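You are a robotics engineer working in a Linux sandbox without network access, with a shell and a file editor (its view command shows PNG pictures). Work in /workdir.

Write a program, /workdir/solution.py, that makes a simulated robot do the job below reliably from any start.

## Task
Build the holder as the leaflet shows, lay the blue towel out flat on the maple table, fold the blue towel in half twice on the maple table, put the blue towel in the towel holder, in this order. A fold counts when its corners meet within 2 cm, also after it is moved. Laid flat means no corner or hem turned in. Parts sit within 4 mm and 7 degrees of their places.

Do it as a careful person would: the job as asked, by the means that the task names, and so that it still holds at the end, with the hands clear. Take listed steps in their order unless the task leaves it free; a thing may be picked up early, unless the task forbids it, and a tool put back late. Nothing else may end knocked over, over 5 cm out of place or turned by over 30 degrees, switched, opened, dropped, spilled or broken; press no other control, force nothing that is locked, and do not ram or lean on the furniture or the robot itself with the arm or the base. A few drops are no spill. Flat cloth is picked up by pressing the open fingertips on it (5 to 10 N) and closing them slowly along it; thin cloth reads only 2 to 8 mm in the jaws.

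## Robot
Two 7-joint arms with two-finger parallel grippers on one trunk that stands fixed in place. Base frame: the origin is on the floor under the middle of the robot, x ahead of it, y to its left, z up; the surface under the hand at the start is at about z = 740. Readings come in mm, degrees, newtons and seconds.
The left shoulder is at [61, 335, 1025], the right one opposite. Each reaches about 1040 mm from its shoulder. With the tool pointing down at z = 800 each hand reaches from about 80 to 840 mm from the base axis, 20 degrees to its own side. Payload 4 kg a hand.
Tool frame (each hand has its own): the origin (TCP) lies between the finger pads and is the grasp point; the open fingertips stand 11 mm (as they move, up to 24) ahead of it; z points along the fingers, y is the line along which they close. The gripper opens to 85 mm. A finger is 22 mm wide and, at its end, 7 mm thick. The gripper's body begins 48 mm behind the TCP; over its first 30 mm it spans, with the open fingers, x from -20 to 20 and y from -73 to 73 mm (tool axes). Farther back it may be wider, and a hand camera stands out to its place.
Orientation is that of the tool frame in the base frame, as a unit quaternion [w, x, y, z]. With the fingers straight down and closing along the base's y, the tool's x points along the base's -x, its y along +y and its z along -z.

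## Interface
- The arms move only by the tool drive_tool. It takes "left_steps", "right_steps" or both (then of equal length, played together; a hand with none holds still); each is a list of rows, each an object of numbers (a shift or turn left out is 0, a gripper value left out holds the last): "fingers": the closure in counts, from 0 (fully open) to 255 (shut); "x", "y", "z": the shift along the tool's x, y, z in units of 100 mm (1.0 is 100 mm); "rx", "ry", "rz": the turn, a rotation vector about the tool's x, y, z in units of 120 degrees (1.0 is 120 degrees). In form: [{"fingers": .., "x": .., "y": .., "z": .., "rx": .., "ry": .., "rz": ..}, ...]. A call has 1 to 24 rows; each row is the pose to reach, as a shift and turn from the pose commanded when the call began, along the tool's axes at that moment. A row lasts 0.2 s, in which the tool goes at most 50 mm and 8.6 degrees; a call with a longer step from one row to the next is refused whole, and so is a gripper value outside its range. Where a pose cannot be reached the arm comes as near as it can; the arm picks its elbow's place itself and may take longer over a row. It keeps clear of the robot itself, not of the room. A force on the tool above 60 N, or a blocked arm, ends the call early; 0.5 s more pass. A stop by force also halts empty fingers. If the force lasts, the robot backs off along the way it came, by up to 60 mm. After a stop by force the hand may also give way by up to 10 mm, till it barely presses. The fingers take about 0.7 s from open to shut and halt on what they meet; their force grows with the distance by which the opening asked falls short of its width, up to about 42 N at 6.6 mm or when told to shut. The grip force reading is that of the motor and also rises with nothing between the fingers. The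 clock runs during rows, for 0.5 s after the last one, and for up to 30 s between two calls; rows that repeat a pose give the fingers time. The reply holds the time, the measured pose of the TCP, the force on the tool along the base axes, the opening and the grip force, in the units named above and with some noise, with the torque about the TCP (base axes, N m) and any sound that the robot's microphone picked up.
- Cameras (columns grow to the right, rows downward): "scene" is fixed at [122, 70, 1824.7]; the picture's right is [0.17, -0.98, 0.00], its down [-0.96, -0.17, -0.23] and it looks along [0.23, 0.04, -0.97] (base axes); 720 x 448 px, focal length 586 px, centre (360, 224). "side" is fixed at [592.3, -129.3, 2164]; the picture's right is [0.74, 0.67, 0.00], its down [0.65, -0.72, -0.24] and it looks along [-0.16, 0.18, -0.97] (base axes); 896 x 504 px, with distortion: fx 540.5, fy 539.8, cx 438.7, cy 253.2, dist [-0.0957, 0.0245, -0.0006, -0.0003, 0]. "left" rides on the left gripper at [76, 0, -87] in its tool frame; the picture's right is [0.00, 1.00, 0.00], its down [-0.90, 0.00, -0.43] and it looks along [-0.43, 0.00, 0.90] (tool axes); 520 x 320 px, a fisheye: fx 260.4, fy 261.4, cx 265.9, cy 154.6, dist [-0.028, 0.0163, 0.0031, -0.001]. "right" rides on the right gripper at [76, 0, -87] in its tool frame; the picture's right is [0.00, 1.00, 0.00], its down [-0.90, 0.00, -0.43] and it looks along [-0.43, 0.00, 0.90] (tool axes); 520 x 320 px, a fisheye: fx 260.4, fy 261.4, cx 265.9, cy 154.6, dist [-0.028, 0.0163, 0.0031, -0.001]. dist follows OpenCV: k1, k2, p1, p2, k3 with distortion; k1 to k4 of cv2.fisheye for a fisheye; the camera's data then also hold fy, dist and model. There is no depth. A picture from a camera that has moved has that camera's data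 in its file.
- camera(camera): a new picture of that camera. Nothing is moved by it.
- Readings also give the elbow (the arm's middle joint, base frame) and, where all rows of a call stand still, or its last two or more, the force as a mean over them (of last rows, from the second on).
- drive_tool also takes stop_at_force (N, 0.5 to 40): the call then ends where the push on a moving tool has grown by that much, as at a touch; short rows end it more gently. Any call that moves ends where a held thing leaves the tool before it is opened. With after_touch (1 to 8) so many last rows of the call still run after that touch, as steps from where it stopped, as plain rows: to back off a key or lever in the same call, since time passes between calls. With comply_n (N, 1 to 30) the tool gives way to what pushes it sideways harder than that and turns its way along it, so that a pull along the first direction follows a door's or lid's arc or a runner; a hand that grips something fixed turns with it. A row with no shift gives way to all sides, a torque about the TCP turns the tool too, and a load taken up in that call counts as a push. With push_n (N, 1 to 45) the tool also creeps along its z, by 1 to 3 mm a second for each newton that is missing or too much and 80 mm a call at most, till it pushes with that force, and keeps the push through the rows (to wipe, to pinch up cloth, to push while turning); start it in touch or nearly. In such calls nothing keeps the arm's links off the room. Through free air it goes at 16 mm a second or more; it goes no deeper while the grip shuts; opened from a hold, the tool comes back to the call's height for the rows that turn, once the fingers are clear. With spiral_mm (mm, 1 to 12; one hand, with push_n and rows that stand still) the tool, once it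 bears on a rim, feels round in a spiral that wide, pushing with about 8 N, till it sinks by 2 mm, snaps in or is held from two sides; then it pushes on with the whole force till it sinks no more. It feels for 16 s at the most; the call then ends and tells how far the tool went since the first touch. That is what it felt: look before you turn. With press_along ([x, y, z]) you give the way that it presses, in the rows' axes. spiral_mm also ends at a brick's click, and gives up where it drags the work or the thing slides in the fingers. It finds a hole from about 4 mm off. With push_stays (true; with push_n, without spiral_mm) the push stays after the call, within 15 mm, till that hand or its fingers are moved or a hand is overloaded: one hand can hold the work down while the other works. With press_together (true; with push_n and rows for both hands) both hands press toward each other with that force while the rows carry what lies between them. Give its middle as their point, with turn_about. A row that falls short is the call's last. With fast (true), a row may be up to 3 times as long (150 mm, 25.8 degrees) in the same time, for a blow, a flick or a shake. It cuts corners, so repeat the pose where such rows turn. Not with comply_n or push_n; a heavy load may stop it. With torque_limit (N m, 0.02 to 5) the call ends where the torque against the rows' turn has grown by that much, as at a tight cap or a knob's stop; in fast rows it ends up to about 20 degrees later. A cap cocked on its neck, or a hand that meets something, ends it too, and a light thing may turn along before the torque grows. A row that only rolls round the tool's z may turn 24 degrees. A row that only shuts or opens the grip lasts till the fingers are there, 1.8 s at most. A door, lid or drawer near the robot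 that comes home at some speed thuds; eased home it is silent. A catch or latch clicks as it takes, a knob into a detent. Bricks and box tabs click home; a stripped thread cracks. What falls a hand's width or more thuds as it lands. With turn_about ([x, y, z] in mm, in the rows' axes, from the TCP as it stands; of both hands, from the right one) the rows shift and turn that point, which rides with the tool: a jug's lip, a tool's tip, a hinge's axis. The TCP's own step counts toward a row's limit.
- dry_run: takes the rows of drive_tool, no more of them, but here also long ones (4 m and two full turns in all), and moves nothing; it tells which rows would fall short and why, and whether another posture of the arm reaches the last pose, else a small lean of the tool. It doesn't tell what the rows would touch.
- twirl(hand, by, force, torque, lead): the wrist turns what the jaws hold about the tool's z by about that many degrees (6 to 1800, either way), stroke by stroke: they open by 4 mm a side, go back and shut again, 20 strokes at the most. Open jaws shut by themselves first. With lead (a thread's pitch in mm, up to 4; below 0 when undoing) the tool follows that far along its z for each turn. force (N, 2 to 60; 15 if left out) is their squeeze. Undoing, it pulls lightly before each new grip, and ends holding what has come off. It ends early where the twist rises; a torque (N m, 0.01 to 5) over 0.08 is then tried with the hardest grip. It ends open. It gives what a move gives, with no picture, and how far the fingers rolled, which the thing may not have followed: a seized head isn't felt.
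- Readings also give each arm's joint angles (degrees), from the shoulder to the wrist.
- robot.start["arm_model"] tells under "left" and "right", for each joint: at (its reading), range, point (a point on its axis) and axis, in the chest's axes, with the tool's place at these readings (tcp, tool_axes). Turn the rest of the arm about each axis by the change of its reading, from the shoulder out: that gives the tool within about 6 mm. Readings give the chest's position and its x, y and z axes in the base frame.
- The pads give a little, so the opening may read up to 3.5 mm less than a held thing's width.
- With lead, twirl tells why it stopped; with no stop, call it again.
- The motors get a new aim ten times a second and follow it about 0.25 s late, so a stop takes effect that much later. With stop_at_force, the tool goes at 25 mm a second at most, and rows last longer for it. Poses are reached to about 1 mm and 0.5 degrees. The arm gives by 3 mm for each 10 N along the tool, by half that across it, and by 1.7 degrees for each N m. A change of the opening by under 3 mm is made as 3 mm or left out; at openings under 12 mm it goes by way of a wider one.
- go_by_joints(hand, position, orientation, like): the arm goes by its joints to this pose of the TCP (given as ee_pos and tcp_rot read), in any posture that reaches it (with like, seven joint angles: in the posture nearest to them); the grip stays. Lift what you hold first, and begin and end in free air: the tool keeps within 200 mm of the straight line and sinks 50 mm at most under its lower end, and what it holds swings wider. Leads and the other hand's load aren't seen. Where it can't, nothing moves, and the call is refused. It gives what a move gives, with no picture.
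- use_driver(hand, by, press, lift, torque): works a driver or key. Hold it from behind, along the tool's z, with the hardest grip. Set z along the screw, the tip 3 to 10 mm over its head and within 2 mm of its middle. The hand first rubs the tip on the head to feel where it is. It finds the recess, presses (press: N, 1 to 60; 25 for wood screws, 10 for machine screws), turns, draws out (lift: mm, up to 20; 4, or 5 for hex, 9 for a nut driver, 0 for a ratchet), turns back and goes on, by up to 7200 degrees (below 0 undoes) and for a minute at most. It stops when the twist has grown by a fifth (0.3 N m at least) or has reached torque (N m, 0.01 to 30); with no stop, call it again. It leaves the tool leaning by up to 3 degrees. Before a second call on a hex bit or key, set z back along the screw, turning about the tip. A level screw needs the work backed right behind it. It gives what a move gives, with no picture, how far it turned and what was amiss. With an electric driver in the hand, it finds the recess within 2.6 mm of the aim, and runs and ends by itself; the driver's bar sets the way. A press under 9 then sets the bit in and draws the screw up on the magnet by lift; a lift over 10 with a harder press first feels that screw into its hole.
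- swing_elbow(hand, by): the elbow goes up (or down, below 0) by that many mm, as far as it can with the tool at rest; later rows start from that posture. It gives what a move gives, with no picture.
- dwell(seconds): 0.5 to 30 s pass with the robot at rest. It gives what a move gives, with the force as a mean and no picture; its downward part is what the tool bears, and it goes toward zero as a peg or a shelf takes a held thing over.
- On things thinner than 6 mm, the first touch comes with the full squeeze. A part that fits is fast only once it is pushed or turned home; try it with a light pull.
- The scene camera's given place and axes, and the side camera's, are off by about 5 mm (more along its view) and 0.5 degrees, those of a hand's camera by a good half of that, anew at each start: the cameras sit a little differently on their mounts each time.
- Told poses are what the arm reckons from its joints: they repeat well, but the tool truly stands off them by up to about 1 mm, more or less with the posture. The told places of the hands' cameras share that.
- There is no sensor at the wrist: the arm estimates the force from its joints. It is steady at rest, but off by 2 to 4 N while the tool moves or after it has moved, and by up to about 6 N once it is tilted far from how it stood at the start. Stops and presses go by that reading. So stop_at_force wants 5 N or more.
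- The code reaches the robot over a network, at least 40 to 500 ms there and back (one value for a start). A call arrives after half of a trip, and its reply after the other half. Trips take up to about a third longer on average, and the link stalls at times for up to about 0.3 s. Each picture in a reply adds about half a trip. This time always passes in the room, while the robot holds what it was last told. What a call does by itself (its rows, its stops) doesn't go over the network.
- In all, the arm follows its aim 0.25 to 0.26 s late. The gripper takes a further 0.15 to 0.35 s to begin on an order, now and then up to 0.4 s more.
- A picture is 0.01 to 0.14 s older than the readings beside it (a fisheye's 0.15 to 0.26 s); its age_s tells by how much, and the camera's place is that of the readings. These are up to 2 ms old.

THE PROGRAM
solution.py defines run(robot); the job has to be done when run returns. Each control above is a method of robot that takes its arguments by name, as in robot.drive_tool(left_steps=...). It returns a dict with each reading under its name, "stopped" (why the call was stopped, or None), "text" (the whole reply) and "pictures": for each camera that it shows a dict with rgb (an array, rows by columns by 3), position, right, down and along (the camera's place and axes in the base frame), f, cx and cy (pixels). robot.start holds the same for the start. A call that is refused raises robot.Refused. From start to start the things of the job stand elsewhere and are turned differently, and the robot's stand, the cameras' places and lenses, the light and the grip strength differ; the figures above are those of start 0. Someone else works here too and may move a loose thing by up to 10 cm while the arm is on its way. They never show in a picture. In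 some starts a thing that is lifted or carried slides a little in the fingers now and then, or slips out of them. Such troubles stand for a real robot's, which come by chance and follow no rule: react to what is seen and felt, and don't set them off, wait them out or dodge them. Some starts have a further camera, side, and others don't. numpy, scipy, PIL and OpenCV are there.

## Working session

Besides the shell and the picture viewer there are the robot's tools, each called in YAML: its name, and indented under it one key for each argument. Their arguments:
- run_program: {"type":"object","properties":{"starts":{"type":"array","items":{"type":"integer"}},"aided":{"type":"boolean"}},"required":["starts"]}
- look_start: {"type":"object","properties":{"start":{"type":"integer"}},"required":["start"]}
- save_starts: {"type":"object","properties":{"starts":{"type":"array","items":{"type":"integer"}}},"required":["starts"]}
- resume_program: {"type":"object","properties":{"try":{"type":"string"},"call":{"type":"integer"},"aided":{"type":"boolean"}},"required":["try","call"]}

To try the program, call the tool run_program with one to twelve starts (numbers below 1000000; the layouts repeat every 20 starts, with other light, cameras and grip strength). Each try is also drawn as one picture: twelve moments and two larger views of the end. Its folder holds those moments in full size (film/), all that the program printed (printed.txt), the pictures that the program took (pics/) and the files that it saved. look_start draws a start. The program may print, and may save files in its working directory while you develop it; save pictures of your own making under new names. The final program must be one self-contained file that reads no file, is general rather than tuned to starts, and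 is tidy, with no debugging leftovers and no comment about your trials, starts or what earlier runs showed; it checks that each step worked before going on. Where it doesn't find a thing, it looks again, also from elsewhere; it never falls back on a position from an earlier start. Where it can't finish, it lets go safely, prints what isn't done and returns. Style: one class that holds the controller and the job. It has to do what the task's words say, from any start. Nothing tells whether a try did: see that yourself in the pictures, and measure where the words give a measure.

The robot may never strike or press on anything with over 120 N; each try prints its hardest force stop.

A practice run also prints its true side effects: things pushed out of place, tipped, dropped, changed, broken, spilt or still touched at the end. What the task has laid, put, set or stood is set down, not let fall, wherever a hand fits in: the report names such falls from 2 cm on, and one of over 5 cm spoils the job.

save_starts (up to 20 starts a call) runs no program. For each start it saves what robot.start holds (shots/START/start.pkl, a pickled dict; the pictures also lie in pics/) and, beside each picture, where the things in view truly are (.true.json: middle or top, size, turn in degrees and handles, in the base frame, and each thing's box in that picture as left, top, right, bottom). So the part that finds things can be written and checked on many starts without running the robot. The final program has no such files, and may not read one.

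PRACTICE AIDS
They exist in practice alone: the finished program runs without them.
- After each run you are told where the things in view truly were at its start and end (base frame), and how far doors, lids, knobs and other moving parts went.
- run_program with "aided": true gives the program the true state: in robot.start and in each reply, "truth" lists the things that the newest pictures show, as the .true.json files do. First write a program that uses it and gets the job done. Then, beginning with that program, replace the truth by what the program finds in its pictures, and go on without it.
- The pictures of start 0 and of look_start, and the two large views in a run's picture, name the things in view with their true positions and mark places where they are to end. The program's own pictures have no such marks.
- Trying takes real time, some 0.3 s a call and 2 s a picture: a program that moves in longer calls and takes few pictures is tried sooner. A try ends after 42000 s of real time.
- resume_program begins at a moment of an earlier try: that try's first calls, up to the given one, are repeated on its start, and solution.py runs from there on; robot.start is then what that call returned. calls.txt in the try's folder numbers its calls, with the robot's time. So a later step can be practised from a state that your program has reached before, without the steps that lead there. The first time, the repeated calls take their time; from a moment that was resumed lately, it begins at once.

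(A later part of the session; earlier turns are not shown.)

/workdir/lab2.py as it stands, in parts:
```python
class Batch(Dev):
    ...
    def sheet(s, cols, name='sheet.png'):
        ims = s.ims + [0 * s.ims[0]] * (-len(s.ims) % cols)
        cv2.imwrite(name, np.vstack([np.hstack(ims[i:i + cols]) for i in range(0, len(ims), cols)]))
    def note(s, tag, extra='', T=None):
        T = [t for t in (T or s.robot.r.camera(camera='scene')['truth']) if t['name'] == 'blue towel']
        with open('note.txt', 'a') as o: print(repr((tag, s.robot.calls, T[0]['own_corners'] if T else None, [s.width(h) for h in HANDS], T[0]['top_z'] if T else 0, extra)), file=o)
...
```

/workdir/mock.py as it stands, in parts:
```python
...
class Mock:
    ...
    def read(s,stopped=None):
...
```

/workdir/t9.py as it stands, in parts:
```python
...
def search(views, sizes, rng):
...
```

run_program:
  starts: [280,281,282,283,284,285,286,287,288,289,290,291]
  aided: true

```text
start 280: the program crashed; ended at 671 s after 360 calls; force stops 0; side effects: dish towel is still touched; picture: runs/078_start280/film.png
truly, at the start (base frame, mm): towel holder middle [388.0, -211.0, 749.0], turned -78.0 degrees; side slat middle [363.0, 501.0, 782.0], turned -94.0 degrees; side slat middle [360.0, 461.0, 782.0], turned -94.0 degrees; cross slat middle [357.0, 422.0, 786.0], turned -94.0 degrees; blue towel middle [382.0, 136.0, 761.0], its own corners [[458.0, 46.0, 741.0], [402.0, 133.0, 741.0], [352.0, 297.0, 741.0], [470.0, 141.0, 741.0]], 27% lying open; maple table top [585.0, 120.0, 740.0], turned -90.0 degrees; towel holder top [370.0, -214.0, 759.0], turned -78.0 degrees; slat board middle [360.0, 461.0, 754.0], turned -94.0 degrees; towel holder leaflet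 middle [696.0, 138.0, 873.0], turned -88.0 degrees
truly, at the end (base frame, mm): towel holder middle [389.0, -210.0, 749.0], turned -78.0 degrees; side slat middle [410.0, -306.0, 777.0], turned -78.0 degrees; side slat middle [369.0, -114.0, 777.0], turned -78.0 degrees; cross slat middle [497.0, -187.0, 793.0], turned -168.0 degrees; blue towel middle [425.0, 105.0, 751.0], its own corners [[499.0, 183.0, 743.0], [496.0, 186.0, 743.0], [495.0, 186.0, 741.0], [479.0, 191.0, 744.0]], 23% lying open; maple table top [585.0, 120.0, 740.0], turned -90.0 degrees; towel holder top [372.0, -214.0, 759.0], turned -78.0 degrees; towel holder leaflet middle [696.0, 138.0, 873.0], turned -88.0 degrees; slat board middle [360.0, 463.0, 754.0], turned -94.0 degrees
FAILED RuntimeError('a hand could not get to its place')
Traceback (most recent call last):
  File "solution.py", line 1406, in run
    if k == 0: raise SystemError
               ^^^^^^^^^^^^^^^^^
SystemError

start 281: the program ran to its end; ended at 911 s after 403 calls; force stops 0; side effects: pressed on wallx+ with the arm or base; picture: runs/078_start281/film.png
truly, at the start (base frame, mm): towel holder middle [401.0, -213.0, 749.0], turned -107.0 degrees; side slat middle [402.0, 501.0, 782.0], turned -97.0 degrees; side slat middle [397.0, 461.0, 782.0], turned -97.0 degrees; cross slat middle [392.0, 422.0, 786.0], turned -97.0 degrees; blue towel middle [382.0, 136.0, 761.0], its own corners [[458.0, 46.0, 741.0], [402.0, 133.0, 741.0], [352.0, 297.0, 741.0], [470.0, 141.0, 741.0]], 27% lying open; maple table top [585.0, 120.0, 740.0], turned -90.0 degrees; towel holder top [384.0, -208.0, 759.0], turned -107.0 degrees; slat board middle [397.0, 461.0, 754.0], turned -97.0 degrees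; towel holder leaflet middle [716.0, 138.0, 873.0], turned -93.0 degrees; filter base middle [876.0, 546.0, 772.0], turned -91.0 degrees
truly, at the end (base frame, mm): towel holder middle [404.0, -214.0, 749.0], turned -107.0 degrees; side slat middle [375.0, -307.0, 777.0], turned -107.0 degrees; side slat middle [433.0, -120.0, 777.0], turned -107.0 degrees; cross slat middle [509.0, -246.0, 793.0], turned -17.0 degrees; blue towel middle [394.0, 161.0, 742.0], its own corners [[532.0, -36.0, 741.0], [261.0, -33.0, 749.0], [258.0, 359.0, 741.0], [532.0, 358.0, 741.0]], 100% lying open; maple table top [585.0, 120.0, 740.0], turned -90.0 degrees; towel holder top [387.0, -209.0, 759.0], turned -107.0 degrees; slat board middle [397.0, 462.0, 754.0], turned -97.0 degrees; towel holder leaflet middle [716.0, 138.0, 873.0], turned -93.0 degrees
FAILED RuntimeError('time')

start 282: the program ran to its end; ended at 915 s after 474 calls; force stops 0; side effects: none; picture: runs/078_start282/film.png
truly, at the start (base frame, mm): towel holder middle [371.0, -204.0, 749.0], turned -99.0 degrees; side slat middle [383.0, 508.0, 782.0], turned -76.0 degrees; side slat middle [392.0, 469.0, 782.0], turned -76.0 degrees; cross slat middle [402.0, 430.0, 786.0], turned -76.0 degrees; blue towel middle [382.0, 136.0, 761.0], its own corners [[458.0, 46.0, 741.0], [402.0, 133.0, 741.0], [352.0, 297.0, 741.0], [470.0, 141.0, 741.0]], 27% lying open; maple table top [585.0, 120.0, 740.0], turned -90.0 degrees; towel holder top [353.0, -201.0, 759.0], turned -99.0 degrees; slat board middle [392.0, 469.0, 754.0], turned -76.0 degrees; towel holder leaflet middle [717.0, 127.0, 873.0], turned -93.0 degrees
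truly, at the end (base frame, mm): towel holder middle [374.0, -209.0, 749.0], turned -100.0 degrees; side slat middle [357.0, -306.0, 777.0], turned -100.0 degrees; side slat middle [391.0, -113.0, 777.0], turned -100.0 degrees; cross slat middle [482.0, -229.0, 793.0], turned 170.0 degrees; blue towel middle [404.0, 113.0, 759.0], its own corners [[490.0, 152.0, 741.0], [462.0, 116.0, 741.0], [339.0, 40.0, 741.0], [372.0, 146.0, 750.0]], 21% lying open; maple table top [585.0, 120.0, 740.0], turned -90.0 degrees; towel holder top [357.0, -206.0, 759.0], turned -100.0 degrees; towel holder leaflet middle [717.0, 127.0, 873.0], turned -93.0 degrees; slat board middle [392.0, 472.0, 754.0], turned -76.0 degrees
FAILED RuntimeError('time')

start 283: the program ran to its end; ended at 643 s after 318 calls; force stops 0; side effects: dish towel is still touched; picture: runs/078_start283/film.png
truly, at the start (base frame, mm): towel holder middle [382.0, -221.0, 749.0], turned -105.0 degrees; side slat middle [395.0, 502.0, 782.0], turned -90.0 degrees; side slat middle [395.0, 462.0, 782.0], turned -90.0 degrees; cross slat middle [396.0, 422.0, 786.0], turned -90.0 degrees; blue towel middle [382.0, 136.0, 761.0], its own corners [[458.0, 46.0, 741.0], [402.0, 133.0, 741.0], [352.0, 297.0, 741.0], [470.0, 141.0, 741.0]], 27% lying open; maple table top [585.0, 120.0, 740.0], turned -90.0 degrees; towel holder top [364.0, -216.0, 759.0], turned -105.0 degrees; slat board middle [395.0, 462.0, 754.0], turned -90.0 degrees; towel holder leaflet middle [701.0, 96.0, 873.0], turned -98.0 degrees
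truly, at the end (base frame, mm): towel holder middle [382.0, -223.0, 749.0], turned -106.0 degrees; side slat middle [356.0, -318.0, 777.0], turned -106.0 degrees; side slat middle [409.0, -129.0, 777.0], turned -106.0 degrees; cross slat middle [488.0, -255.0, 793.0], turned 165.0 degrees; blue towel middle [418.0, 106.0, 750.0], its own corners [[492.0, 195.0, 742.0], [485.0, 192.0, 741.0], [461.0, 208.0, 741.0], [486.0, 192.0, 746.0]], 25% lying open; maple table top [585.0, 120.0, 740.0], turned -90.0 degrees; towel holder top [365.0, -219.0, 759.0], turned -106.0 degrees; towel holder leaflet middle [701.0, 96.0, 873.0], turned -98.0 degrees; slat board middle [395.0, 464.0, 754.0], turned -90.0 degrees
FAILED RuntimeError('a hand could not get to its place')

start 284: the program ran to its end; ended at 581 s after 255 calls; force stops 0; side effects: dish towel is still touched; picture: runs/078_start284/film.png
truly, at the start (base frame, mm): towel holder middle [399.0, -226.0, 749.0], turned -64.0 degrees; side slat middle [366.0, 507.0, 782.0], turned -88.0 degrees; side slat middle [367.0, 467.0, 782.0], turned -88.0 degrees; cross slat middle [369.0, 428.0, 786.0], turned -88.0 degrees; blue towel middle [382.0, 136.0, 761.0], its own corners [[458.0, 46.0, 741.0], [402.0, 133.0, 741.0], [352.0, 297.0, 741.0], [470.0, 141.0, 741.0]], 27% lying open; maple table top [585.0, 120.0, 740.0], turned -90.0 degrees; towel holder top [383.0, -234.0, 759.0], turned -64.0 degrees; slat board middle [367.0, 467.0, 754.0], turned -88.0 degrees; towel holder leaflet middle [693.0, 121.0, 873.0], turned -90.0 degrees
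truly, at the end (base frame, mm): towel holder middle [399.0, -224.0, 749.0], turned -64.0 degrees; side slat middle [442.0, -312.0, 777.0], turned -64.0 degrees; side slat middle [356.0, -136.0, 777.0], turned -64.0 degrees; cross slat middle [499.0, -177.0, 793.0], turned -154.0 degrees; blue towel middle [445.0, 116.0, 750.0], its own corners [[518.0, 204.0, 741.0], [508.0, 208.0, 741.0], [482.0, 217.0, 741.0], [512.0, 207.0, 742.0]], 25% lying open; maple table top [585.0, 120.0, 740.0], turned -90.0 degrees; towel holder top [383.0, -232.0, 759.0], turned -64.0 degrees; towel holder leaflet middle [693.0, 121.0, 873.0], turned -90.0 degrees; slat board middle [367.0, 466.0, 754.0], turned -88.0 degrees; faucet base middle [906.0, 135.0, 798.0], turned -91.0 degrees
FAILED RuntimeError('a hand could not get to its place')

start 285: the program ran to its end; ended at 943 s after 509 calls; force stops 0; side effects: none; picture: runs/078_start285/film.png
truly, at the start (base frame, mm): towel holder middle [375.0, -223.0, 749.0], turned -77.0 degrees; side slat middle [369.0, 501.0, 782.0], turned -93.0 degrees; side slat middle [367.0, 461.0, 782.0], turned -93.0 degrees; cross slat middle [364.0, 421.0, 786.0], turned -93.0 degrees; blue towel middle [382.0, 136.0, 761.0], its own corners [[458.0, 46.0, 741.0], [402.0, 133.0, 741.0], [352.0, 297.0, 741.0], [470.0, 141.0, 741.0]], 27% lying open; maple table top [585.0, 120.0, 740.0], turned -90.0 degrees; towel holder top [358.0, -227.0, 759.0], turned -77.0 degrees; slat board middle [367.0, 461.0, 754.0], turned -93.0 degrees; towel holder leaflet middle [703.0, 141.0, 873.0], turned -93.0 degrees
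truly, at the end (base frame, mm): towel holder middle [381.0, -211.0, 749.0], turned -73.0 degrees; side slat middle [409.0, -305.0, 777.0], turned -73.0 degrees; side slat middle [352.0, -117.0, 777.0], turned -73.0 degrees; cross slat middle [486.0, -180.0, 793.0], turned 17.0 degrees; blue towel middle [449.0, 101.0, 755.0], its own corners [[442.0, 279.0, 742.0], [503.0, 239.0, 741.0], [399.0, 68.0, 745.0], [291.0, -24.0, 741.0]], 40% lying open; maple table top [585.0, 120.0, 740.0], turned -90.0 degrees; towel holder top [363.0, -216.0, 759.0], turned -73.0 degrees; towel holder leaflet middle [703.0, 141.0, 873.0], turned -93.0 degrees; slat board middle [367.0, 462.0, 754.0], turned -93.0 degrees
FAILED RuntimeError('time')

start 286: the program ran to its end; ended at 546 s after 248 calls; force stops 0; side effects: none; picture: runs/078_start286/film.png
truly, at the start (base frame, mm): towel holder middle [388.0, -199.0, 749.0], turned -70.0 degrees; side slat middle [391.0, 501.0, 782.0], turned -91.0 degrees; side slat middle [390.0, 461.0, 782.0], turned -91.0 degrees; cross slat middle [390.0, 421.0, 786.0], turned -91.0 degrees; blue towel middle [382.0, 136.0, 761.0], its own corners [[458.0, 46.0, 741.0], [402.0, 133.0, 741.0], [352.0, 297.0, 741.0], [470.0, 141.0, 741.0]], 27% lying open; maple table top [585.0, 120.0, 740.0], turned -90.0 degrees; towel holder top [371.0, -205.0, 759.0], turned -70.0 degrees; slat board middle [390.0, 461.0, 754.0], turned -91.0 degrees; towel holder leaflet middle [695.0, 98.0, 873.0], turned -93.0 degrees
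truly, at the end (base frame, mm): towel holder middle [390.0, -198.0, 749.0], turned -70.0 degrees; side slat middle [425.0, -290.0, 777.0], turned -70.0 degrees; side slat middle [356.0, -107.0, 777.0], turned -70.0 degrees; cross slat middle [494.0, -161.0, 793.0], turned 21.0 degrees; blue towel middle [397.0, 43.0, 749.0], its own corners [[527.0, 131.0, 741.0], [268.0, 57.0, 751.0], [258.0, 91.0, 745.0], [519.0, 105.0, 743.0]], 38% lying open; maple table top [585.0, 120.0, 740.0], turned -90.0 degrees; towel holder top [374.0, -205.0, 759.0], turned -70.0 degrees; slat board middle [390.0, 461.0, 754.0], turned -91.0 degrees; towel holder leaflet middle [695.0, 98.0, 873.0], turned -93.0 degrees
FAILED RuntimeError('a hand could not get to its place')

start 287: the program ran to its end; ended at 44 s after 25 calls; force stops 0; side effects: none; picture: runs/078_start287/film.png
truly, at the start (base frame, mm): towel holder middle [353.0, -201.0, 749.0], turned -89.0 degrees; side slat middle [380.0, 505.0, 782.0], turned -90.0 degrees; side slat middle [380.0, 465.0, 782.0], turned -90.0 degrees; cross slat middle [380.0, 425.0, 786.0], turned -90.0 degrees; blue towel middle [382.0, 136.0, 761.0], its own corners [[458.0, 46.0, 741.0], [402.0, 133.0, 741.0], [352.0, 297.0, 741.0], [470.0, 141.0, 741.0]], 27% lying open; maple table top [585.0, 120.0, 740.0], turned -90.0 degrees; towel holder top [335.0, -201.0, 759.0], turned -89.0 degrees; slat board middle [380.0, 465.0, 754.0], turned -90.0 degrees; towel holder leaflet middle [684.0, 145.0, 873.0], turned -81.0 degrees
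truly, at the end (base frame, mm): towel holder middle [353.0, -201.0, 749.0], turned -89.0 degrees; side slat middle [380.0, 505.0, 782.0], turned -90.0 degrees; side slat middle [380.0, 465.0, 782.0], turned -90.0 degrees; cross slat middle [380.0, 425.0, 786.0], turned -90.0 degrees; blue towel middle [382.0, 136.0, 761.0], its own corners [[458.0, 46.0, 741.0], [402.0, 133.0, 741.0], [352.0, 297.0, 741.0], [470.0, 141.0, 741.0]], 27% lying open; maple table top [585.0, 120.0, 740.0], turned -90.0 degrees; towel holder top [335.0, -201.0, 759.0], turned -89.0 degrees
FAILED RuntimeError('a hand could not get to its place')

start 288: the program ran to its end; ended at 972 s after 432 calls; force stops 0; side effects: none; picture: runs/078_start288/film.png
truly, at the start (base frame, mm): towel holder middle [383.0, -256.0, 749.0], turned -101.0 degrees; side slat middle [380.0, 455.0, 782.0], turned -90.0 degrees; side slat middle [380.0, 415.0, 782.0], turned -90.0 degrees; cross slat middle [380.0, 375.0, 786.0], turned -90.0 degrees; blue towel middle [382.0, 86.0, 761.0], its own corners [[458.0, -4.0, 741.0], [402.0, 83.0, 741.0], [352.0, 247.0, 741.0], [470.0, 91.0, 741.0]], 27% lying open; maple table top [585.0, 70.0, 740.0], turned -90.0 degrees; towel holder top [366.0, -253.0, 759.0], turned -101.0 degrees; slat board middle [380.0, 415.0, 754.0], turned -90.0 degrees; towel holder leaflet middle [722.0, 42.0, 873.0], turned -93.0 degrees
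truly, at the end (base frame, mm): towel holder middle [384.0, -256.0, 749.0], turned -101.0 degrees; side slat middle [365.0, -352.0, 777.0], turned -101.0 degrees; side slat middle [402.0, -160.0, 777.0], turned -101.0 degrees; cross slat middle [491.0, -276.0, 793.0], turned -11.0 degrees; blue towel middle [398.0, 94.0, 748.0], its own corners [[403.0, 41.0, 741.0], [255.0, 149.0, 747.0], [281.0, 221.0, 741.0], [554.0, 195.0, 744.0]], 50% lying open; maple table top [585.0, 70.0, 740.0], turned -90.0 degrees; towel holder top [366.0, -253.0, 759.0], turned -101.0 degrees; slat board middle [380.0, 417.0, 754.0], turned -90.0 degrees; towel holder leaflet middle [722.0, 42.0, 873.0], turned -93.0 degrees
FAILED RuntimeError('time')

start 289: the program ran to its end; ended at 756 s after 328 calls; force stops 0; side effects: none; picture: runs/078_start289/film.png
truly, at the start (base frame, mm): towel holder middle [401.0, -207.0, 749.0], turned -84.0 degrees; side slat middle [371.0, 500.0, 782.0], turned -91.0 degrees; side slat middle [371.0, 460.0, 782.0], turned -91.0 degrees; cross slat middle [370.0, 420.0, 786.0], turned -91.0 degrees; blue towel middle [382.0, 136.0, 761.0], its own corners [[458.0, 46.0, 741.0], [402.0, 133.0, 741.0], [352.0, 297.0, 741.0], [470.0, 141.0, 741.0]], 27% lying open; maple table top [585.0, 120.0, 740.0], turned -90.0 degrees; towel holder top [383.0, -209.0, 759.0], turned -84.0 degrees; slat board middle [371.0, 460.0, 754.0], turned -91.0 degrees; towel holder leaflet middle [711.0, 125.0, 873.0], turned -85.0 degrees; filter base middle [888.0, 535.0, 772.0], turned -97.0 degrees
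truly, at the end (base frame, mm): towel holder middle [402.0, -207.0, 749.0], turned -83.0 degrees; side slat middle [413.0, -304.0, 777.0], turned -83.0 degrees; side slat middle [390.0, -109.0, 777.0], turned -83.0 degrees; cross slat middle [511.0, -194.0, 793.0], turned -173.0 degrees; blue towel middle [435.0, 319.0, 753.0], its own corners [[471.0, 360.0, 741.0], [540.0, 337.0, 741.0], [295.0, 339.0, 741.0], [413.0, 305.0, 741.0]], 26% lying open; maple table top [585.0, 120.0, 740.0], turned -90.0 degrees; towel holder top [384.0, -209.0, 759.0], turned -83.0 degrees; slat board middle [371.0, 461.0, 754.0], turned -91.0 degrees; towel holder leaflet middle [711.0, 125.0, 873.0], turned -85.0 degrees
FAILED RuntimeError('a hand could not get to its place')

start 290: the program ran to its end; ended at 464 s after 209 calls; force stops 0; side effects: none; picture: runs/078_start290/film.png
truly, at the start (base frame, mm): towel holder middle [401.0, -219.0, 749.0], turned -89.0 degrees; side slat middle [363.0, 509.0, 782.0], turned -81.0 degrees; side slat middle [369.0, 470.0, 782.0], turned -81.0 degrees; cross slat middle [375.0, 430.0, 786.0], turned -81.0 degrees; blue towel middle [382.0, 136.0, 761.0], its own corners [[458.0, 46.0, 741.0], [402.0, 133.0, 741.0], [352.0, 297.0, 741.0], [470.0, 141.0, 741.0]], 27% lying open; maple table top [585.0, 120.0, 740.0], turned -90.0 degrees; towel holder top [383.0, -219.0, 759.0], turned -89.0 degrees; towel holder leaflet middle [690.0, 129.0, 873.0], turned -98.0 degrees; slat board middle [369.0, 470.0, 754.0], turned -81.0 degrees
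truly, at the end (base frame, mm): towel holder middle [401.0, -235.0, 749.0], turned -93.0 degrees; side slat middle [394.0, -335.0, 777.0], turned -93.0 degrees; side slat middle [406.0, -137.0, 777.0], turned -93.0 degrees; cross slat middle [510.0, -246.0, 805.0], turned 177.0 degrees; blue towel middle [400.0, 80.0, 742.0], its own corners [[537.0, 174.0, 741.0], [262.0, 169.0, 744.0], [263.0, 174.0, 749.0], [539.0, 175.0, 743.0]], 53% lying open; maple table top [585.0, 120.0, 740.0], turned -90.0 degrees; towel holder top [383.0, -234.0, 759.0], turned -93.0 degrees; towel holder leaflet middle [690.0, 129.0, 873.0], turned -98.0 degrees; slat board middle [368.0, 475.0, 754.0], turned -81.0 degrees
FAILED RuntimeError('a hand could not get to its place')

start 291: the program ran to its end; ended at 893 s after 408 calls; force stops 0; side effects: none; picture: runs/078_start291/film.png
truly, at the start (base frame, mm): towel holder middle [361.0, -219.0, 749.0], turned -86.0 degrees; side slat middle [405.0, 509.0, 782.0], turned -90.0 degrees; side slat middle [405.0, 469.0, 782.0], turned -90.0 degrees; cross slat middle [405.0, 429.0, 786.0], turned -90.0 degrees; blue towel middle [382.0, 136.0, 761.0], its own corners [[458.0, 46.0, 741.0], [402.0, 133.0, 741.0], [352.0, 297.0, 741.0], [470.0, 141.0, 741.0]], 27% lying open; maple table top [585.0, 120.0, 740.0], turned -90.0 degrees; towel holder top [343.0, -220.0, 759.0], turned -86.0 degrees; slat board middle [405.0, 469.0, 754.0], turned -90.0 degrees; towel holder leaflet middle [697.0, 118.0, 873.0], turned -98.0 degrees
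truly, at the end (base frame, mm): towel holder middle [362.0, -219.0, 749.0], turned -86.0 degrees; side slat middle [369.0, -316.0, 777.0], turned -86.0 degrees; side slat middle [356.0, -121.0, 777.0], turned -86.0 degrees; cross slat middle [473.0, -210.0, 793.0], turned -176.0 degrees; blue towel middle [388.0, 88.0, 743.0], its own corners [[515.0, 186.0, 741.0], [245.0, 166.0, 751.0], [276.0, 187.0, 750.0], [519.0, 183.0, 742.0]], 51% lying open; maple table top [585.0, 120.0, 740.0], turned -90.0 degrees; towel holder top [344.0, -220.0, 759.0], turned -86.0 degrees; towel holder leaflet middle [697.0, 118.0, 873.0], turned -98.0 degrees; slat board middle [405.0, 472.0, 754.0], turned -90.0 degrees
FAILED RuntimeError('time')
```

```bash
cd /workdir; cat > nd.py <<'E'
import sys,glob,numpy as np
run=int(sys.argv[1]); only=sys.argv[2:]
f=lambda v:','.join(str(int(round(x))) for x in v)
for d in sorted(glob.glob(f'runs/{run:03d}_start*')):
    if only and d[-3:] not in only: continue
    try: N=[eval(l) for l in open(d+'/note.txt')]
    except FileNotFoundError: print(d[-3:],'no notes'); continue
    o=[d[-3:]+' '+open(d+'/V.txt').read().replace("'",'').replace(' ','')]
    for tag,calls,c,w,top,ex in N:
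        if tag in('closed','hung','low') or tag[1:] in ('low','over'): continue
        if c is None: o.append(tag+'?'); continue
        c=np.array(c); M=max(np.linalg.norm(a-b) for a in c for b in c); d0=c-c[0]
        ex=f' {ex[0]}|{f(ex[1])}' if ex else ''
        if tag=='at1': o.append(f'\n  at1#{calls} D{np.linalg.norm(c[0]-c[2])-np.linalg.norm(c[1]-c[3]):.0f}{ex.split("|")[0]}')
        elif tag=='at2': o.append(f'at2 {f((c[3]-c[0])[:2])}/{f((c[2]-c[1])[:2])}{ex}')
        elif tag[1:]=='closed': o.append(f'w{w[0]}/{w[1]}')
        elif tag[1:]=='hung': o.append(f'h[{f(d0[1:,2])}]')
        elif M<70: o.append(f'\n   {tag}#{calls} M{M:.0f} c1:{f(d0[1,:2])} c2:{f(d0[2,:2])} c3:{f(d0[3,:2])} t{top-740:.0f}{ex}')
        else: o.append(f'{tag}#{calls}{ex.split("|")[0]}')
    print(*o)
E
python nd.py 78; for d in runs/078_*; do echo ${d: -3} $(grep BUILT $d/say.txt) $(grep -c SLIPPED $d/say.txt) $(tail -1 $d/say.txt | grep -o '#.*)'); done
```

```text
280 {W2:56,D3:112,WN:48,D4:112} atO#160 37 atO#191 11 
  at1#216 D9 5 at2 -2,2/0,4 5|279,193,279,197 w10.0/5.2 at2 -2,0/14,12 11|274,194,274,197 w5.6/6.8 h[4,11,28] 
   at3#279 M20 c1:-3,-10 c2:-16,-1 c3:-20,0 t28 10|138,195,152,195 w4.0/6.4 h[2,-1,21] 
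   atO#304 M17 c1:-3,-8 c2:-4,-8 c3:-17,2 t24 9|140,201,143,194 
   atO#336 M24 c1:-18,15 c2:-19,14 c3:-13,0 t28 11|134,189,147,195
281 {W2:59,D3:112,WN:38,D4:112} atO#134 43 atO#165 8 
  at1#190 D1 5 at2 2,1/2,4 3|279,194,279,196 w3.0/3.4 at2 4,-1/11,6 6|268,192,260,196 w12.9/13.3 at2 1,0/8,6 9|259,193,264,197 w12.5/2.3 atO#273 8 atO#302 11 atO#336 24 atO#369 12 
  at1#394 D5 4
282 {W2:56,D3:115,WN:30,D4:115} atO#130 36 atO#161 39 atO#186 16 atO#211 20 atO#233 17 
  at1#245 D32 16 at2 -20,-14/0,1 4|277,192,274,198 w7.5/9.6 at2 -20,-14/3,1 5|275,193,273,197 w4.4/5.2 h[3,10,13] 
   at3#308 M15 c1:-7,0 c2:-15,1 c3:-7,-11 t23 3|139,197,138,194 w2.9/3.9 
   at3#327 M15 c1:-7,1 c2:-15,3 c3:-14,-4 t23 4|135,196,142,194 w2.3/5.2 
   at3#346 M19 c1:-6,1 c2:-14,3 c3:-19,-1 t20 3|134,194,148,193 w4.4/3.9 h[1,-1,25] 
   at4#371 M17 c1:-9,-2 c2:-14,-1 c3:-16,-4 t25 5|134,196,145,196 w3.6/3.9 h[2,-1,27] 
   4free#390 M20 c1:-1,-16 c2:-2,-16 c3:-1,-20 t43 
   at5#397 M20 c1:-1,-16 c2:-2,-16 c3:-1,-20 t43 9|204,139,202,150 
   atF#401 M20 c1:-1,-16 c2:-2,-16 c3:-1,-20 t43 10|202,105,208,106 atO#419 19 atO#448 22
283 {W2:59,D3:115,WN:48,D4:115} atO#128 40 atO#159 25 
  at1#184 D10 6 at2 -1,0/1,3 4|278,194,279,197 w3.2/2.8 at2 -3,-2/2,2 6|272,192,277,196 w4.4/5.2 h[2,12,9] 
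   at3#247 M21 c1:-2,-7 c2:-21,3 c3:-7,-4 t22 5|141,199,142,197 w2.4/5.2 
   at3#266 M22 c1:-2,-8 c2:-20,4 c3:-10,-2 t22 6|137,199,147,196 w4.0/4.8 h[0,17,23] 
   atO#291 M28 c1:-1,-7 c2:-25,8 c3:-18,2 t28 9|139,196,148,200
284 {W2:56,D3:112,WN:38,D4:112} atO#117 41 atO#148 5 
  at1#173 D6 8 at2 1,2/1,3 4|280,196,277,194 w2.4/2.9 at2 -17,5/4,1 7|271,196,278,194 w4.4/4.8 h[3,24,22] 
   atO#236 M31 c1:-5,-4 c2:-31,5 c3:-20,4 t28 7|139,195,156,199
285 {W2:59,D3:112,WN:30,D4:112} atO#247 36 atO#278 9 
  at1#303 D8 6 at2 4,1/3,12 3|276,194,278,193 w3.2/4.4 atO#344 7 at2 -1,-2/-2,0 6|277,192,266,192 w4.0/4.0 h[8,9,3] 
   at3#385 M44 c1:-10,-3 c2:-43,-4 c3:-1,-1 t27 3|137,189,131,194 w6.4/4.0 h[3,4,3] 
   at4#410 M13 c1:-6,-4 c2:-10,-6 c3:2,-3 t18 3|135,195,135,192 w6.0/4.4 h[4,4,5] 
   4free#429 M12 c1:6,-4 c2:7,-8 c3:4,3 t39 
   at5#436 M12 c1:6,-4 c2:7,-8 c3:4,3 t39 4|203,140,196,140 
   atF#440 M12 c1:6,-4 c2:7,-8 c3:4,3 t39 3|194,113,185,112 atO#458 15 atO#489 36
286 {W2:56,D3:115,WN:48,D4:115} atO#114 35 atO#145 12 
  at1#170 D6 6 at2 2,0/2,7 3|279,197,279,195 w2.3/3.3 atO#211 8 atO#242 15
287 no notes
288 {W2:56,D3:112,WN:30,D4:112} atO#118 38 atO#149 16 atO#174 10 atO#186 18 atO#211 18 
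  at1#233 D1 7 at2 -1,4/-2,-1 3|275,195,275,197 w6.0/3.9 h[-3,3,4] 
   at3#275 M17 c1:-4,2 c2:-16,3 c3:-3,2 t19 4|139,198,141,196 w6.0/4.4 h[-4,-1,8] 
   at4#300 M13 c1:-2,2 c2:-11,2 c3:-6,1 t18 2|139,193,140,196 w10.3/4.8 
   at4#322 M21 c1:-1,1 c2:-10,1 c3:-20,5 t22 5|139,195,144,194 w10.8/4.8 
   at4#344 M21 c1:-1,1 c2:-10,1 c3:-20,5 t23 5|138,195,143,195 w13.1/4.4 
   atO#366 M20 c1:-2,2 c2:-10,1 c3:-19,4 t21 4|137,195,145,194 
   atO#383 M13 c1:-3,2 c2:-11,1 c3:-10,-1 t17 4|136,196,142,197 atO#416 15
289 {W2:59,D3:112,WN:48,D4:112} atO#117 37 atO#148 13 
  at1#173 D3 10 at2 2,1/3,0 5|279,196,279,195 w3.2/2.4 atO#214 6 atO#245 21 atO#276 17 atO#299 60 atO#322 29
290 {W2:56,D3:115,WN:38,D4:115} atO#116 38 atO#147 25 atO#159 28 
  at1#184 D5 6 at2 2,1/1,5 4|278,195,282,196
291 {W2:59,D3:115,WN:30,D4:115} atO#124 38 atO#155 12 
  at1#180 D3 7 at2 1,0/1,1 4|276,197,277,197 w4.4/3.0 at2 2,-4/41,23 15|263,195,271,191 w3.7/3.7 h[-29,6,5] 
   atO#243 M47 c1:9,-43 c2:-10,0 c3:0,-1 t28 19|132,185,157,209 atO#276 32 atO#307 33 
  at1#332 D1 8 at2 3,0/4,5 3|277,198,278,196 w3.7/3.3 at2 4,-3/27,19 15|270,195,277,194 w3.7/3.3 at2 4,-3/31,21 15|271,195,277,192
280 BUILT #155 t265(628) 2 #336 t644(2232)
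281 BUILT #129 t264(585) 5 #394 t910(3332)
282 BUILT #125 t236(539) 4 #448 t914(3508)
283 BUILT #123 t238(549) 2 #291 t613(2154)
284 BUILT #112 t235(517) 1 #236 t555(1931)
285 BUILT #242 t413(1022) 2 #489 t943(3352)
286 BUILT #109 t218(467) 1 #242 t540(1878)
287
288 BUILT #113 t252(554) 4 #416 t970(3551)
289 BUILT #112 t229(494) 1 #322 t747(2868)
290 BUILT #111 t233(506) 0 #206 t459(1414)
291 BUILT #119 t243(535) 3 #394 t892(3427)grep: runs/078_start287/say.txt: No such file or directory
grep: runs/078_start287/say.txt: No such file or directory
tail: cannot open 'runs/078_start287/say.txt' for reading: No such file or directory
```

```bash
cd /workdir && for s in 280 283 284 286 287 289 290; do echo == $s; tail -4 runs/078_start$s/log.txt | cut -c1-420; done
```

```text
== 280
right hand out of reach, approached as far as the arm can: row 1 (row 1: the arm would meet the other arm; short by 43.0 mm and 4.0 degrees)
right joints allow a turn about the tool's z of: [0.0, 0.0]
chest position: [0.1, -0.0, 1024.9]
chest axes: [[1.0, 0.0, 0.0], [0.0, 1.0, 0.0], [0.0, 0.0, 1.0]]
== 283
right_elbow: [338.0, -193.0, 1310.1]
left joints allow a turn about the tool's z of: [200.0, -10.0]
chest position: [-0.1, 0.1, 1024.7]
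chest axes: [[1.0, 0.0, 0.0], [0.0, 1.0, 0.0], [0.0, 0.0, 1.0]]
== 284
right_elbow: [346.9, -179.8, 1293.9]
left joints allow a turn about the tool's z of: [200.0, 0.0]
chest position: [-0.1, -0.0, 1024.5]
chest axes: [[1.0, 0.0, 0.0], [0.0, 1.0, 0.0], [0.0, 0.0, 1.0]]
== 286
chest position: [0.6, 0.5, 1024.9]
chest axes: [[1.0, 0.0003, -0.0004], [-0.0003, 1.0, -0.0006], [0.0004, 0.0006, 1.0]]
stops so far: 3
stopped in row 4 (right hand): the arm was blocked (hand on the other arm); the commanded pose is now the measured one
== 287
right_elbow: [163.0, -341.0, 1433.0]
left joints allow a turn about the tool's z of: [280.0, 0.0]
chest position: [0.0, -0.1, 1024.7]
chest axes: [[1.0, 0.0, 0.0], [0.0, 1.0, 0.0], [0.0, 0.0, 1.0]]
== 289
right joints allow a turn about the tool's z of: [20.0, -190.0]
chest position: [0.0, 0.1, 1024.7]
chest axes: [[1.0, 0.0, 0.0], [0.0, 1.0, 0.0], [0.0, 0.0, 1.0]]
stops so far: 1
== 290
left joints allow a turn about the tool's z of: [180.0, -190.0]
right joints allow a turn about the tool's z of: [0.0, -360.0]
chest position: [-0.0, 0.1, 1024.8]
chest axes: [[1.0, 0.0, -0.0001], [0.0, 1.0, -0.0001], [0.0001, 0.0001, 1.0]]
```

```bash
cd /workdir && cat lg.py | cut -c1-200; cat > l2.py <<'E'
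import sys,re
d,a,b=sys.argv[1],int(sys.argv[2]),int(sys.argv[3]); H=sys.argv[4] if len(sys.argv)>4 else 'left right'
for blk in re.split(r'(?m)^(?=#\d+ )',open(f'runs/{d}/log.txt').read())[1:]:
    n=int(blk.split()[0][1:])
    if not a<=n<=b: continue
    o=[blk.split()[0],blk.split()[1]]
    for h in H.split():
        g=lambda k:(re.search(rf'{h}_{k}: (.*)',blk) or [0,''])[1]
        r=lambda v:','.join(str(round(x)) for x in eval(v)) if v else ''
        o.append(f"{h[0]}:{r(g('ee_pos'))} j{r(g('joint angles'))} w{g('grip_width')}")
    o+=[l[:170] for l in blk.split('\n') if re.search('out of reach|stopped in|short',l)]
    print(*o)
E
python l2.py 078_start287 17 30 left; python l2.py 078_start284 244 262; python l2.py 078_start290 202 215
```

```text
import sys,re,numpy as np
from scipy.spatial.transform import Rotation as R
run,st,a,b=map(int,sys.argv[1:5]); hs=sys.argv[5:] or ['left']
for blk in re.split(r'(?m)^(?=#\d+ )',open(f'/workdir/runs/{run:03d}_start{st}/log.txt').read())[1:]:
    n=int(blk.split()[0][1:])
    if not a<=n<=b: continue
    g=lambda k:eval(re.search(k+r': (.*)',blk).group(1)); o=[]
    for h in hs:
        M=R.from_quat(np.roll(g(h+'_tcp_rot'),-1)).as_matrix(); y,r,p=R.from_matrix(M*[-1,1,-1]).as_euler('ZXY',degrees=True)
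        o.append(f"{h[0]}{(g(h+'_ee_pos')+24*M[:,2]).round().astype(int).tolist()} {y:.0f},{-p:.0f},{r:.0f} F{np.round(g(h+'_contact_force')).astype(int).tolist()} w{g(h+'_grip_width')}".replace(', ',
    extra=[l[:130] for l in blk.split('\n')[1:] if l and not l.startswith(('left_','right_','chest'))]
    print(n,re.search(r'\{(.*?)\}',blk).group(1).replace("'",'')[:22],g('clock'),*o,*extra)
#17 play l:346,-162,923 j29,33,-36,101,20,27,7 w85.2
#19 play l:314,-119,924 j95,32,30,97,14,46,-81 w85.2
#21 play l:316,-280,923 j66,54,-34,57,55,80,-101 w85.2
#23 play l:316,-279,923 j66,54,-34,57,55,79,-101 w85.2 left hand out of reach, approached as far as the arm can: row 1 (row 1: the arm would meet the other arm; short by 8.0 mm and 7.0 degrees)
#24 play l:316,-279,923 j66,54,-34,57,55,79,-101 w85.2 left hand out of reach, approached as far as the arm can: row 1 (row 1: the arm would meet the other arm; short by 8.0 mm and 7.0 degrees)
#25 play l:316,-279,923 j66,54,-34,57,55,79,-101 w85.2 left hand out of reach, approached as far as the arm can: row 1 (row 1: the arm would meet the other arm; short by 8.0 mm and 7.0 degrees)
#244 play l:340,560,985 j-41,11,-2,106,1,63,39 w84.7 r:477,42,805 j29,51,-24,80,23,55,37 w2.4
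#245 play l:394,150,938 j2,21,-34,107,14,57,32 w38.1 r:477,42,805 j29,51,-24,80,23,55,37 w2.4 left hand out of reach, approached as far as the arm can: row 10 (row 10: the arm would meet the other arm; short by 32.0 mm and 6.0 degrees)
#246 play l:394,149,938 j2,21,-34,107,14,57,32 w38.1 r:477,42,805 j29,51,-24,80,23,55,37 w2.4 left hand out of reach, approached as far as the arm can: row 1 (row 1: the arm would meet the other arm; short by 40.0 mm and 7.0 degrees)
#247 play l:394,149,938 j2,21,-34,107,14,57,32 w38.1 r:477,42,805 j29,51,-24,80,23,55,37 w2.4 left hand out of reach, approached as far as the arm can: row 1 (row 1: the arm would meet the other arm; short by 41.0 mm and 7.0 degrees)
#202 play l:454,236,1080 j23,10,11,89,-1,78,-12 w85.0 r:321,-2,1055 j115,36,100,96,144,-80,-175 w85.0 right hand out of reach, approached as far as the arm can: row 21 (row 21: the arm would meet the robot's body; short by 4.0 mm and 3.0 degrees)
#203 play l:454,236,1080 j23,10,11,89,-1,78,-12 w85.0 r:321,-2,1055 j115,36,100,96,144,-80,-175 w85.0 right hand out of reach, approached as far as the arm can: row 1 (row 1: the arm would meet the robot's body; short by 9.0 mm and 6.0 degrees)
#204 play l:454,236,1080 j23,10,11,89,-1,78,-12 w85.0 r:321,-2,1055 j115,36,100,96,144,-80,-175 w85.0 right hand out of reach, approached as far as the arm can: row 1 (row 1: the arm would meet the robot's body; short by 9.0 mm and 6.0 degrees)
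#207 play l:452,233,1068 j22,10,10,91,-1,76,-6 w56.6 r:321,-2,1055 j115,36,100,96,144,-80,-175 w56.2 right hand out of reach, approached as far as the arm can: row 1 (row 1: the arm would meet the robot's body; short by 11.0 mm and 8.0 degrees)
#208 play l:448,227,1058 j22,10,9,93,-1,74,-1 w56.6 r:321,-2,1055 j115,36,100,96,144,-80,-175 w56.2 right hand out of reach, approached as far as the arm can: row 1 (row 1: the arm would meet the robot's body; short by 11.0 mm and 8.0 degrees)
#209 play l:444,222,1048 j22,10,8,95,-2,71,4 w56.6 r:321,-2,1055 j115,36,100,96,144,-80,-175 w56.2 right hand out of reach, approached as far as the arm can: row 1 (row 1: the arm would meet the robot's body; short by 11.0 mm and 8.0 degrees)
```

```bash
cd /workdir && python l2.py 078_start287 8 16 | cut -c1-200;  python l2.py 078_start287 21 22 | cut -c1-200; python l2.py 078_start290 193 202 right | cut -c1-200; echo; python l2.py 078_start286 243 250 | cut -c1-330; python l2.py 078_start289 323 330 | cut -c1-330; grep -l wallx runs/078_start281/* ; grep -n 'blocked\|stopped in' runs/078_start281/log.txt | cut -c1-200
```

```text
#8 play l:340,560,984 j-18,12,26,106,-6,63,46 w85.2 r:362,-123,935 j81,13,49,120,-6,42,-28 w85.2
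#10 play l:341,560,984 j-18,12,26,106,-6,63,46 w85.2 r:392,-283,944 j53,12,54,119,-12,52,8 w85.2
#12 play l:340,560,984 j-18,12,26,106,-6,63,46 w85.2 r:349,-240,924 j13,10,27,131,-42,51,126 w85.2
#14 play l:340,560,984 j-18,12,26,106,-6,63,46 w85.2 r:339,-560,984 j-2,14,47,107,-11,64,53 w85.2
#15 play l:333,-169,949 j46,26,-22,101,22,29,-18 w85.2 r:339,-560,984 j-2,14,47,107,-11,64,53 w85.2
#21 play l:316,-280,923 j66,54,-34,57,55,80,-101 w85.2 r:339,-560,984 j-2,14,47,107,-11,64,53 w85.2
#193 play r:275,222,972 j21,49,-76,94,58,49,71 w2.7
#194 play r:274,222,946 j22,50,-74,96,61,46,68 w2.7
#195 play r:276,-20,771 j-5,60,-62,139,125,30,25 w2.7
#196 play r:276,-20,770 j-5,61,-62,139,125,31,25 w22.6
#197 play r:276,-42,809 j-8,47,-59,139,113,15,35 w22.6
#198 play r:275,-30,872 j82,25,36,116,160,-45,-34 w22.6
#199 play r:274,-29,924 j85,19,39,112,166,-53,-39 w22.6
#200 play r:275,-179,925 j90,4,58,129,176,-48,-28 w22.6
#201 play r:275,-179,925 j90,4,58,129,176,-48,-28 w22.6
#202 play r:321,-2,1055 j115,36,100,96,144,-80,-175 w85.0 right hand out of reach, approached as far as the arm can: row 21 (row 21: the arm would meet the robot's body; short by 4.0 mm and 3.0 degree

#243 play l:358,175,975 j11,10,-8,110,-9,62,31 w48.5 r:376,20,1000 j42,28,-11,79,7,78,9 w47.9 stopped in row 10 (right hand): the arm was blocked (hand on the other arm); the commanded pose is now the measured one
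#244 play l:341,155,948 j11,13,-11,114,-11,57,36 w48.5 r:367,-18,984 j38,30,-14,81,8,82,23 w47.9 stopped in row 4 (right hand): the arm was blocked (hand on the other arm); the commanded pose is now the measured one
#245 play l:330,145,930 j12,14,-14,116,-11,54,39 w48.5 r:367,-35,978 j36,32,-16,79,10,86,31 w47.9 stopped in row 4 (right hand): the arm was blocked (hand on the other arm); the commanded pose is now the measured one
#323 play l:398,289,1014 j-9,10,-18,102,2,72,18 w48.0 r:404,174,1009 j55,38,-2,60,3,74,-12 w48.4 stopped in row 8 (left hand): the arm was blocked (hand on the other arm); the commanded pose is now the measured one
#324 play l:384,298,997 j-50,54,-104,103,43,93,-25 w48.0 r:418,201,1010 j54,40,-5,56,4,73,-2 w48.4 right hand out of reach, approached as far as the arm can: row 2 (row 2: the arm would meet the other arm; short by 20.0 mm and 5.0 degrees)
#325 play l:383,302,995 j-51,54,-105,103,43,93,-24 w48.0 r:419,203,1009 j54,41,-5,55,4,74,-2 w48.4 left hand out of reach, approached as far as the arm can: row 1 (row 1: the arm would meet the other arm; short by 7.0 mm and 3.0 degrees) right hand out of reach, approached as far as the arm can: row 1 (row 1: the arm would meet 
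523:stopped in row 10 (left hand): the force on the tool changed by as much as was asked; the commanded pose now lies on the row's line, as far along as the tool got
768:stopped in row 10 (right hand): the force on the tool changed by as much as was asked; the commanded pose now lies on the row's line, as far along as the tool got
829:stopped in row 4 (right hand): the force on the tool changed by as much as was asked; the commanded pose now lies on the row's line, as far along as the tool got
1174:stopped in row 11 (left hand): the force on the tool changed by as much as was asked; the commanded pose now lies on the row's line, as far along as the tool got
1235:stopped in row 4 (left hand): the force on the tool changed by as much as was asked; the commanded pose now lies on the row's line, as far along as the tool got
1500:stopped in row 7 (left hand): the held thing left the tool; the commanded pose is now the measured one
1805:stopped in row 9 (left hand): the force on the tool changed by as much as was asked; the commanded pose now lies on the row's line, as far along as the tool got
1866:stopped in row 5 (left hand): the force on the tool changed by as much as was asked; the commanded pose now lies on the row's line, as far along as the tool got
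1907:stopped in row 6 (left hand): the force on the tool changed by as much as was asked; the commanded pose now lies on the row's line, as far along as the tool got
2404:stopped in row 3 (right hand): the force on the tool changed by as much as was asked; the commanded pose now lies on the row's line, as far along as the tool got
4843:stopped in row 6 (left hand): the force on the tool changed by as much as was asked; the commanded pose now lies on the row's line, as far along as the tool got
5699:stopped in row 4 (right hand): the force on the tool changed by as much as was asked; the commanded pose now lies on the row's line, as far along as the tool got
6439:stopped in row 7 (left hand): the arm was blocked (upper arm on something outside); the commanded pose is now the measured one
6464:stopped in row 6 (left hand): the arm was blocked (upper arm on something outside); the commanded pose is now the measured one
6541:stopped in row 2 (left hand): the arm was blocked (upper arm on something outside); the commanded pose is now the measured one
6566:stopped in row 2 (left hand): the arm was blocked; the commanded pose is now the measured one
6591:stopped in row 2 (left hand): the arm was blocked (upper arm on something outside); the commanded pose is now the measured onegrep: runs/078_start281/film: Is a directory
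grep: runs/078_start281/pics: Is a directory
```

```bash
cd /workdir && python - <<'E'
import cv2,numpy as np
ims=[cv2.imread(f'runs/078_start{s}/sheet.png') for s in (281,283,284,286,289,288)]
print([i.shape for i in ims])
out=np.vstack([i[:190,:1560] for i in ims]); cv2.imwrite('v/a.png',out)
E
```

```text
[(190, 1820, 3), (380, 1820, 3), (190, 1820, 3), (190, 1820, 3), (190, 1820, 3), (190, 1820, 3)]
```

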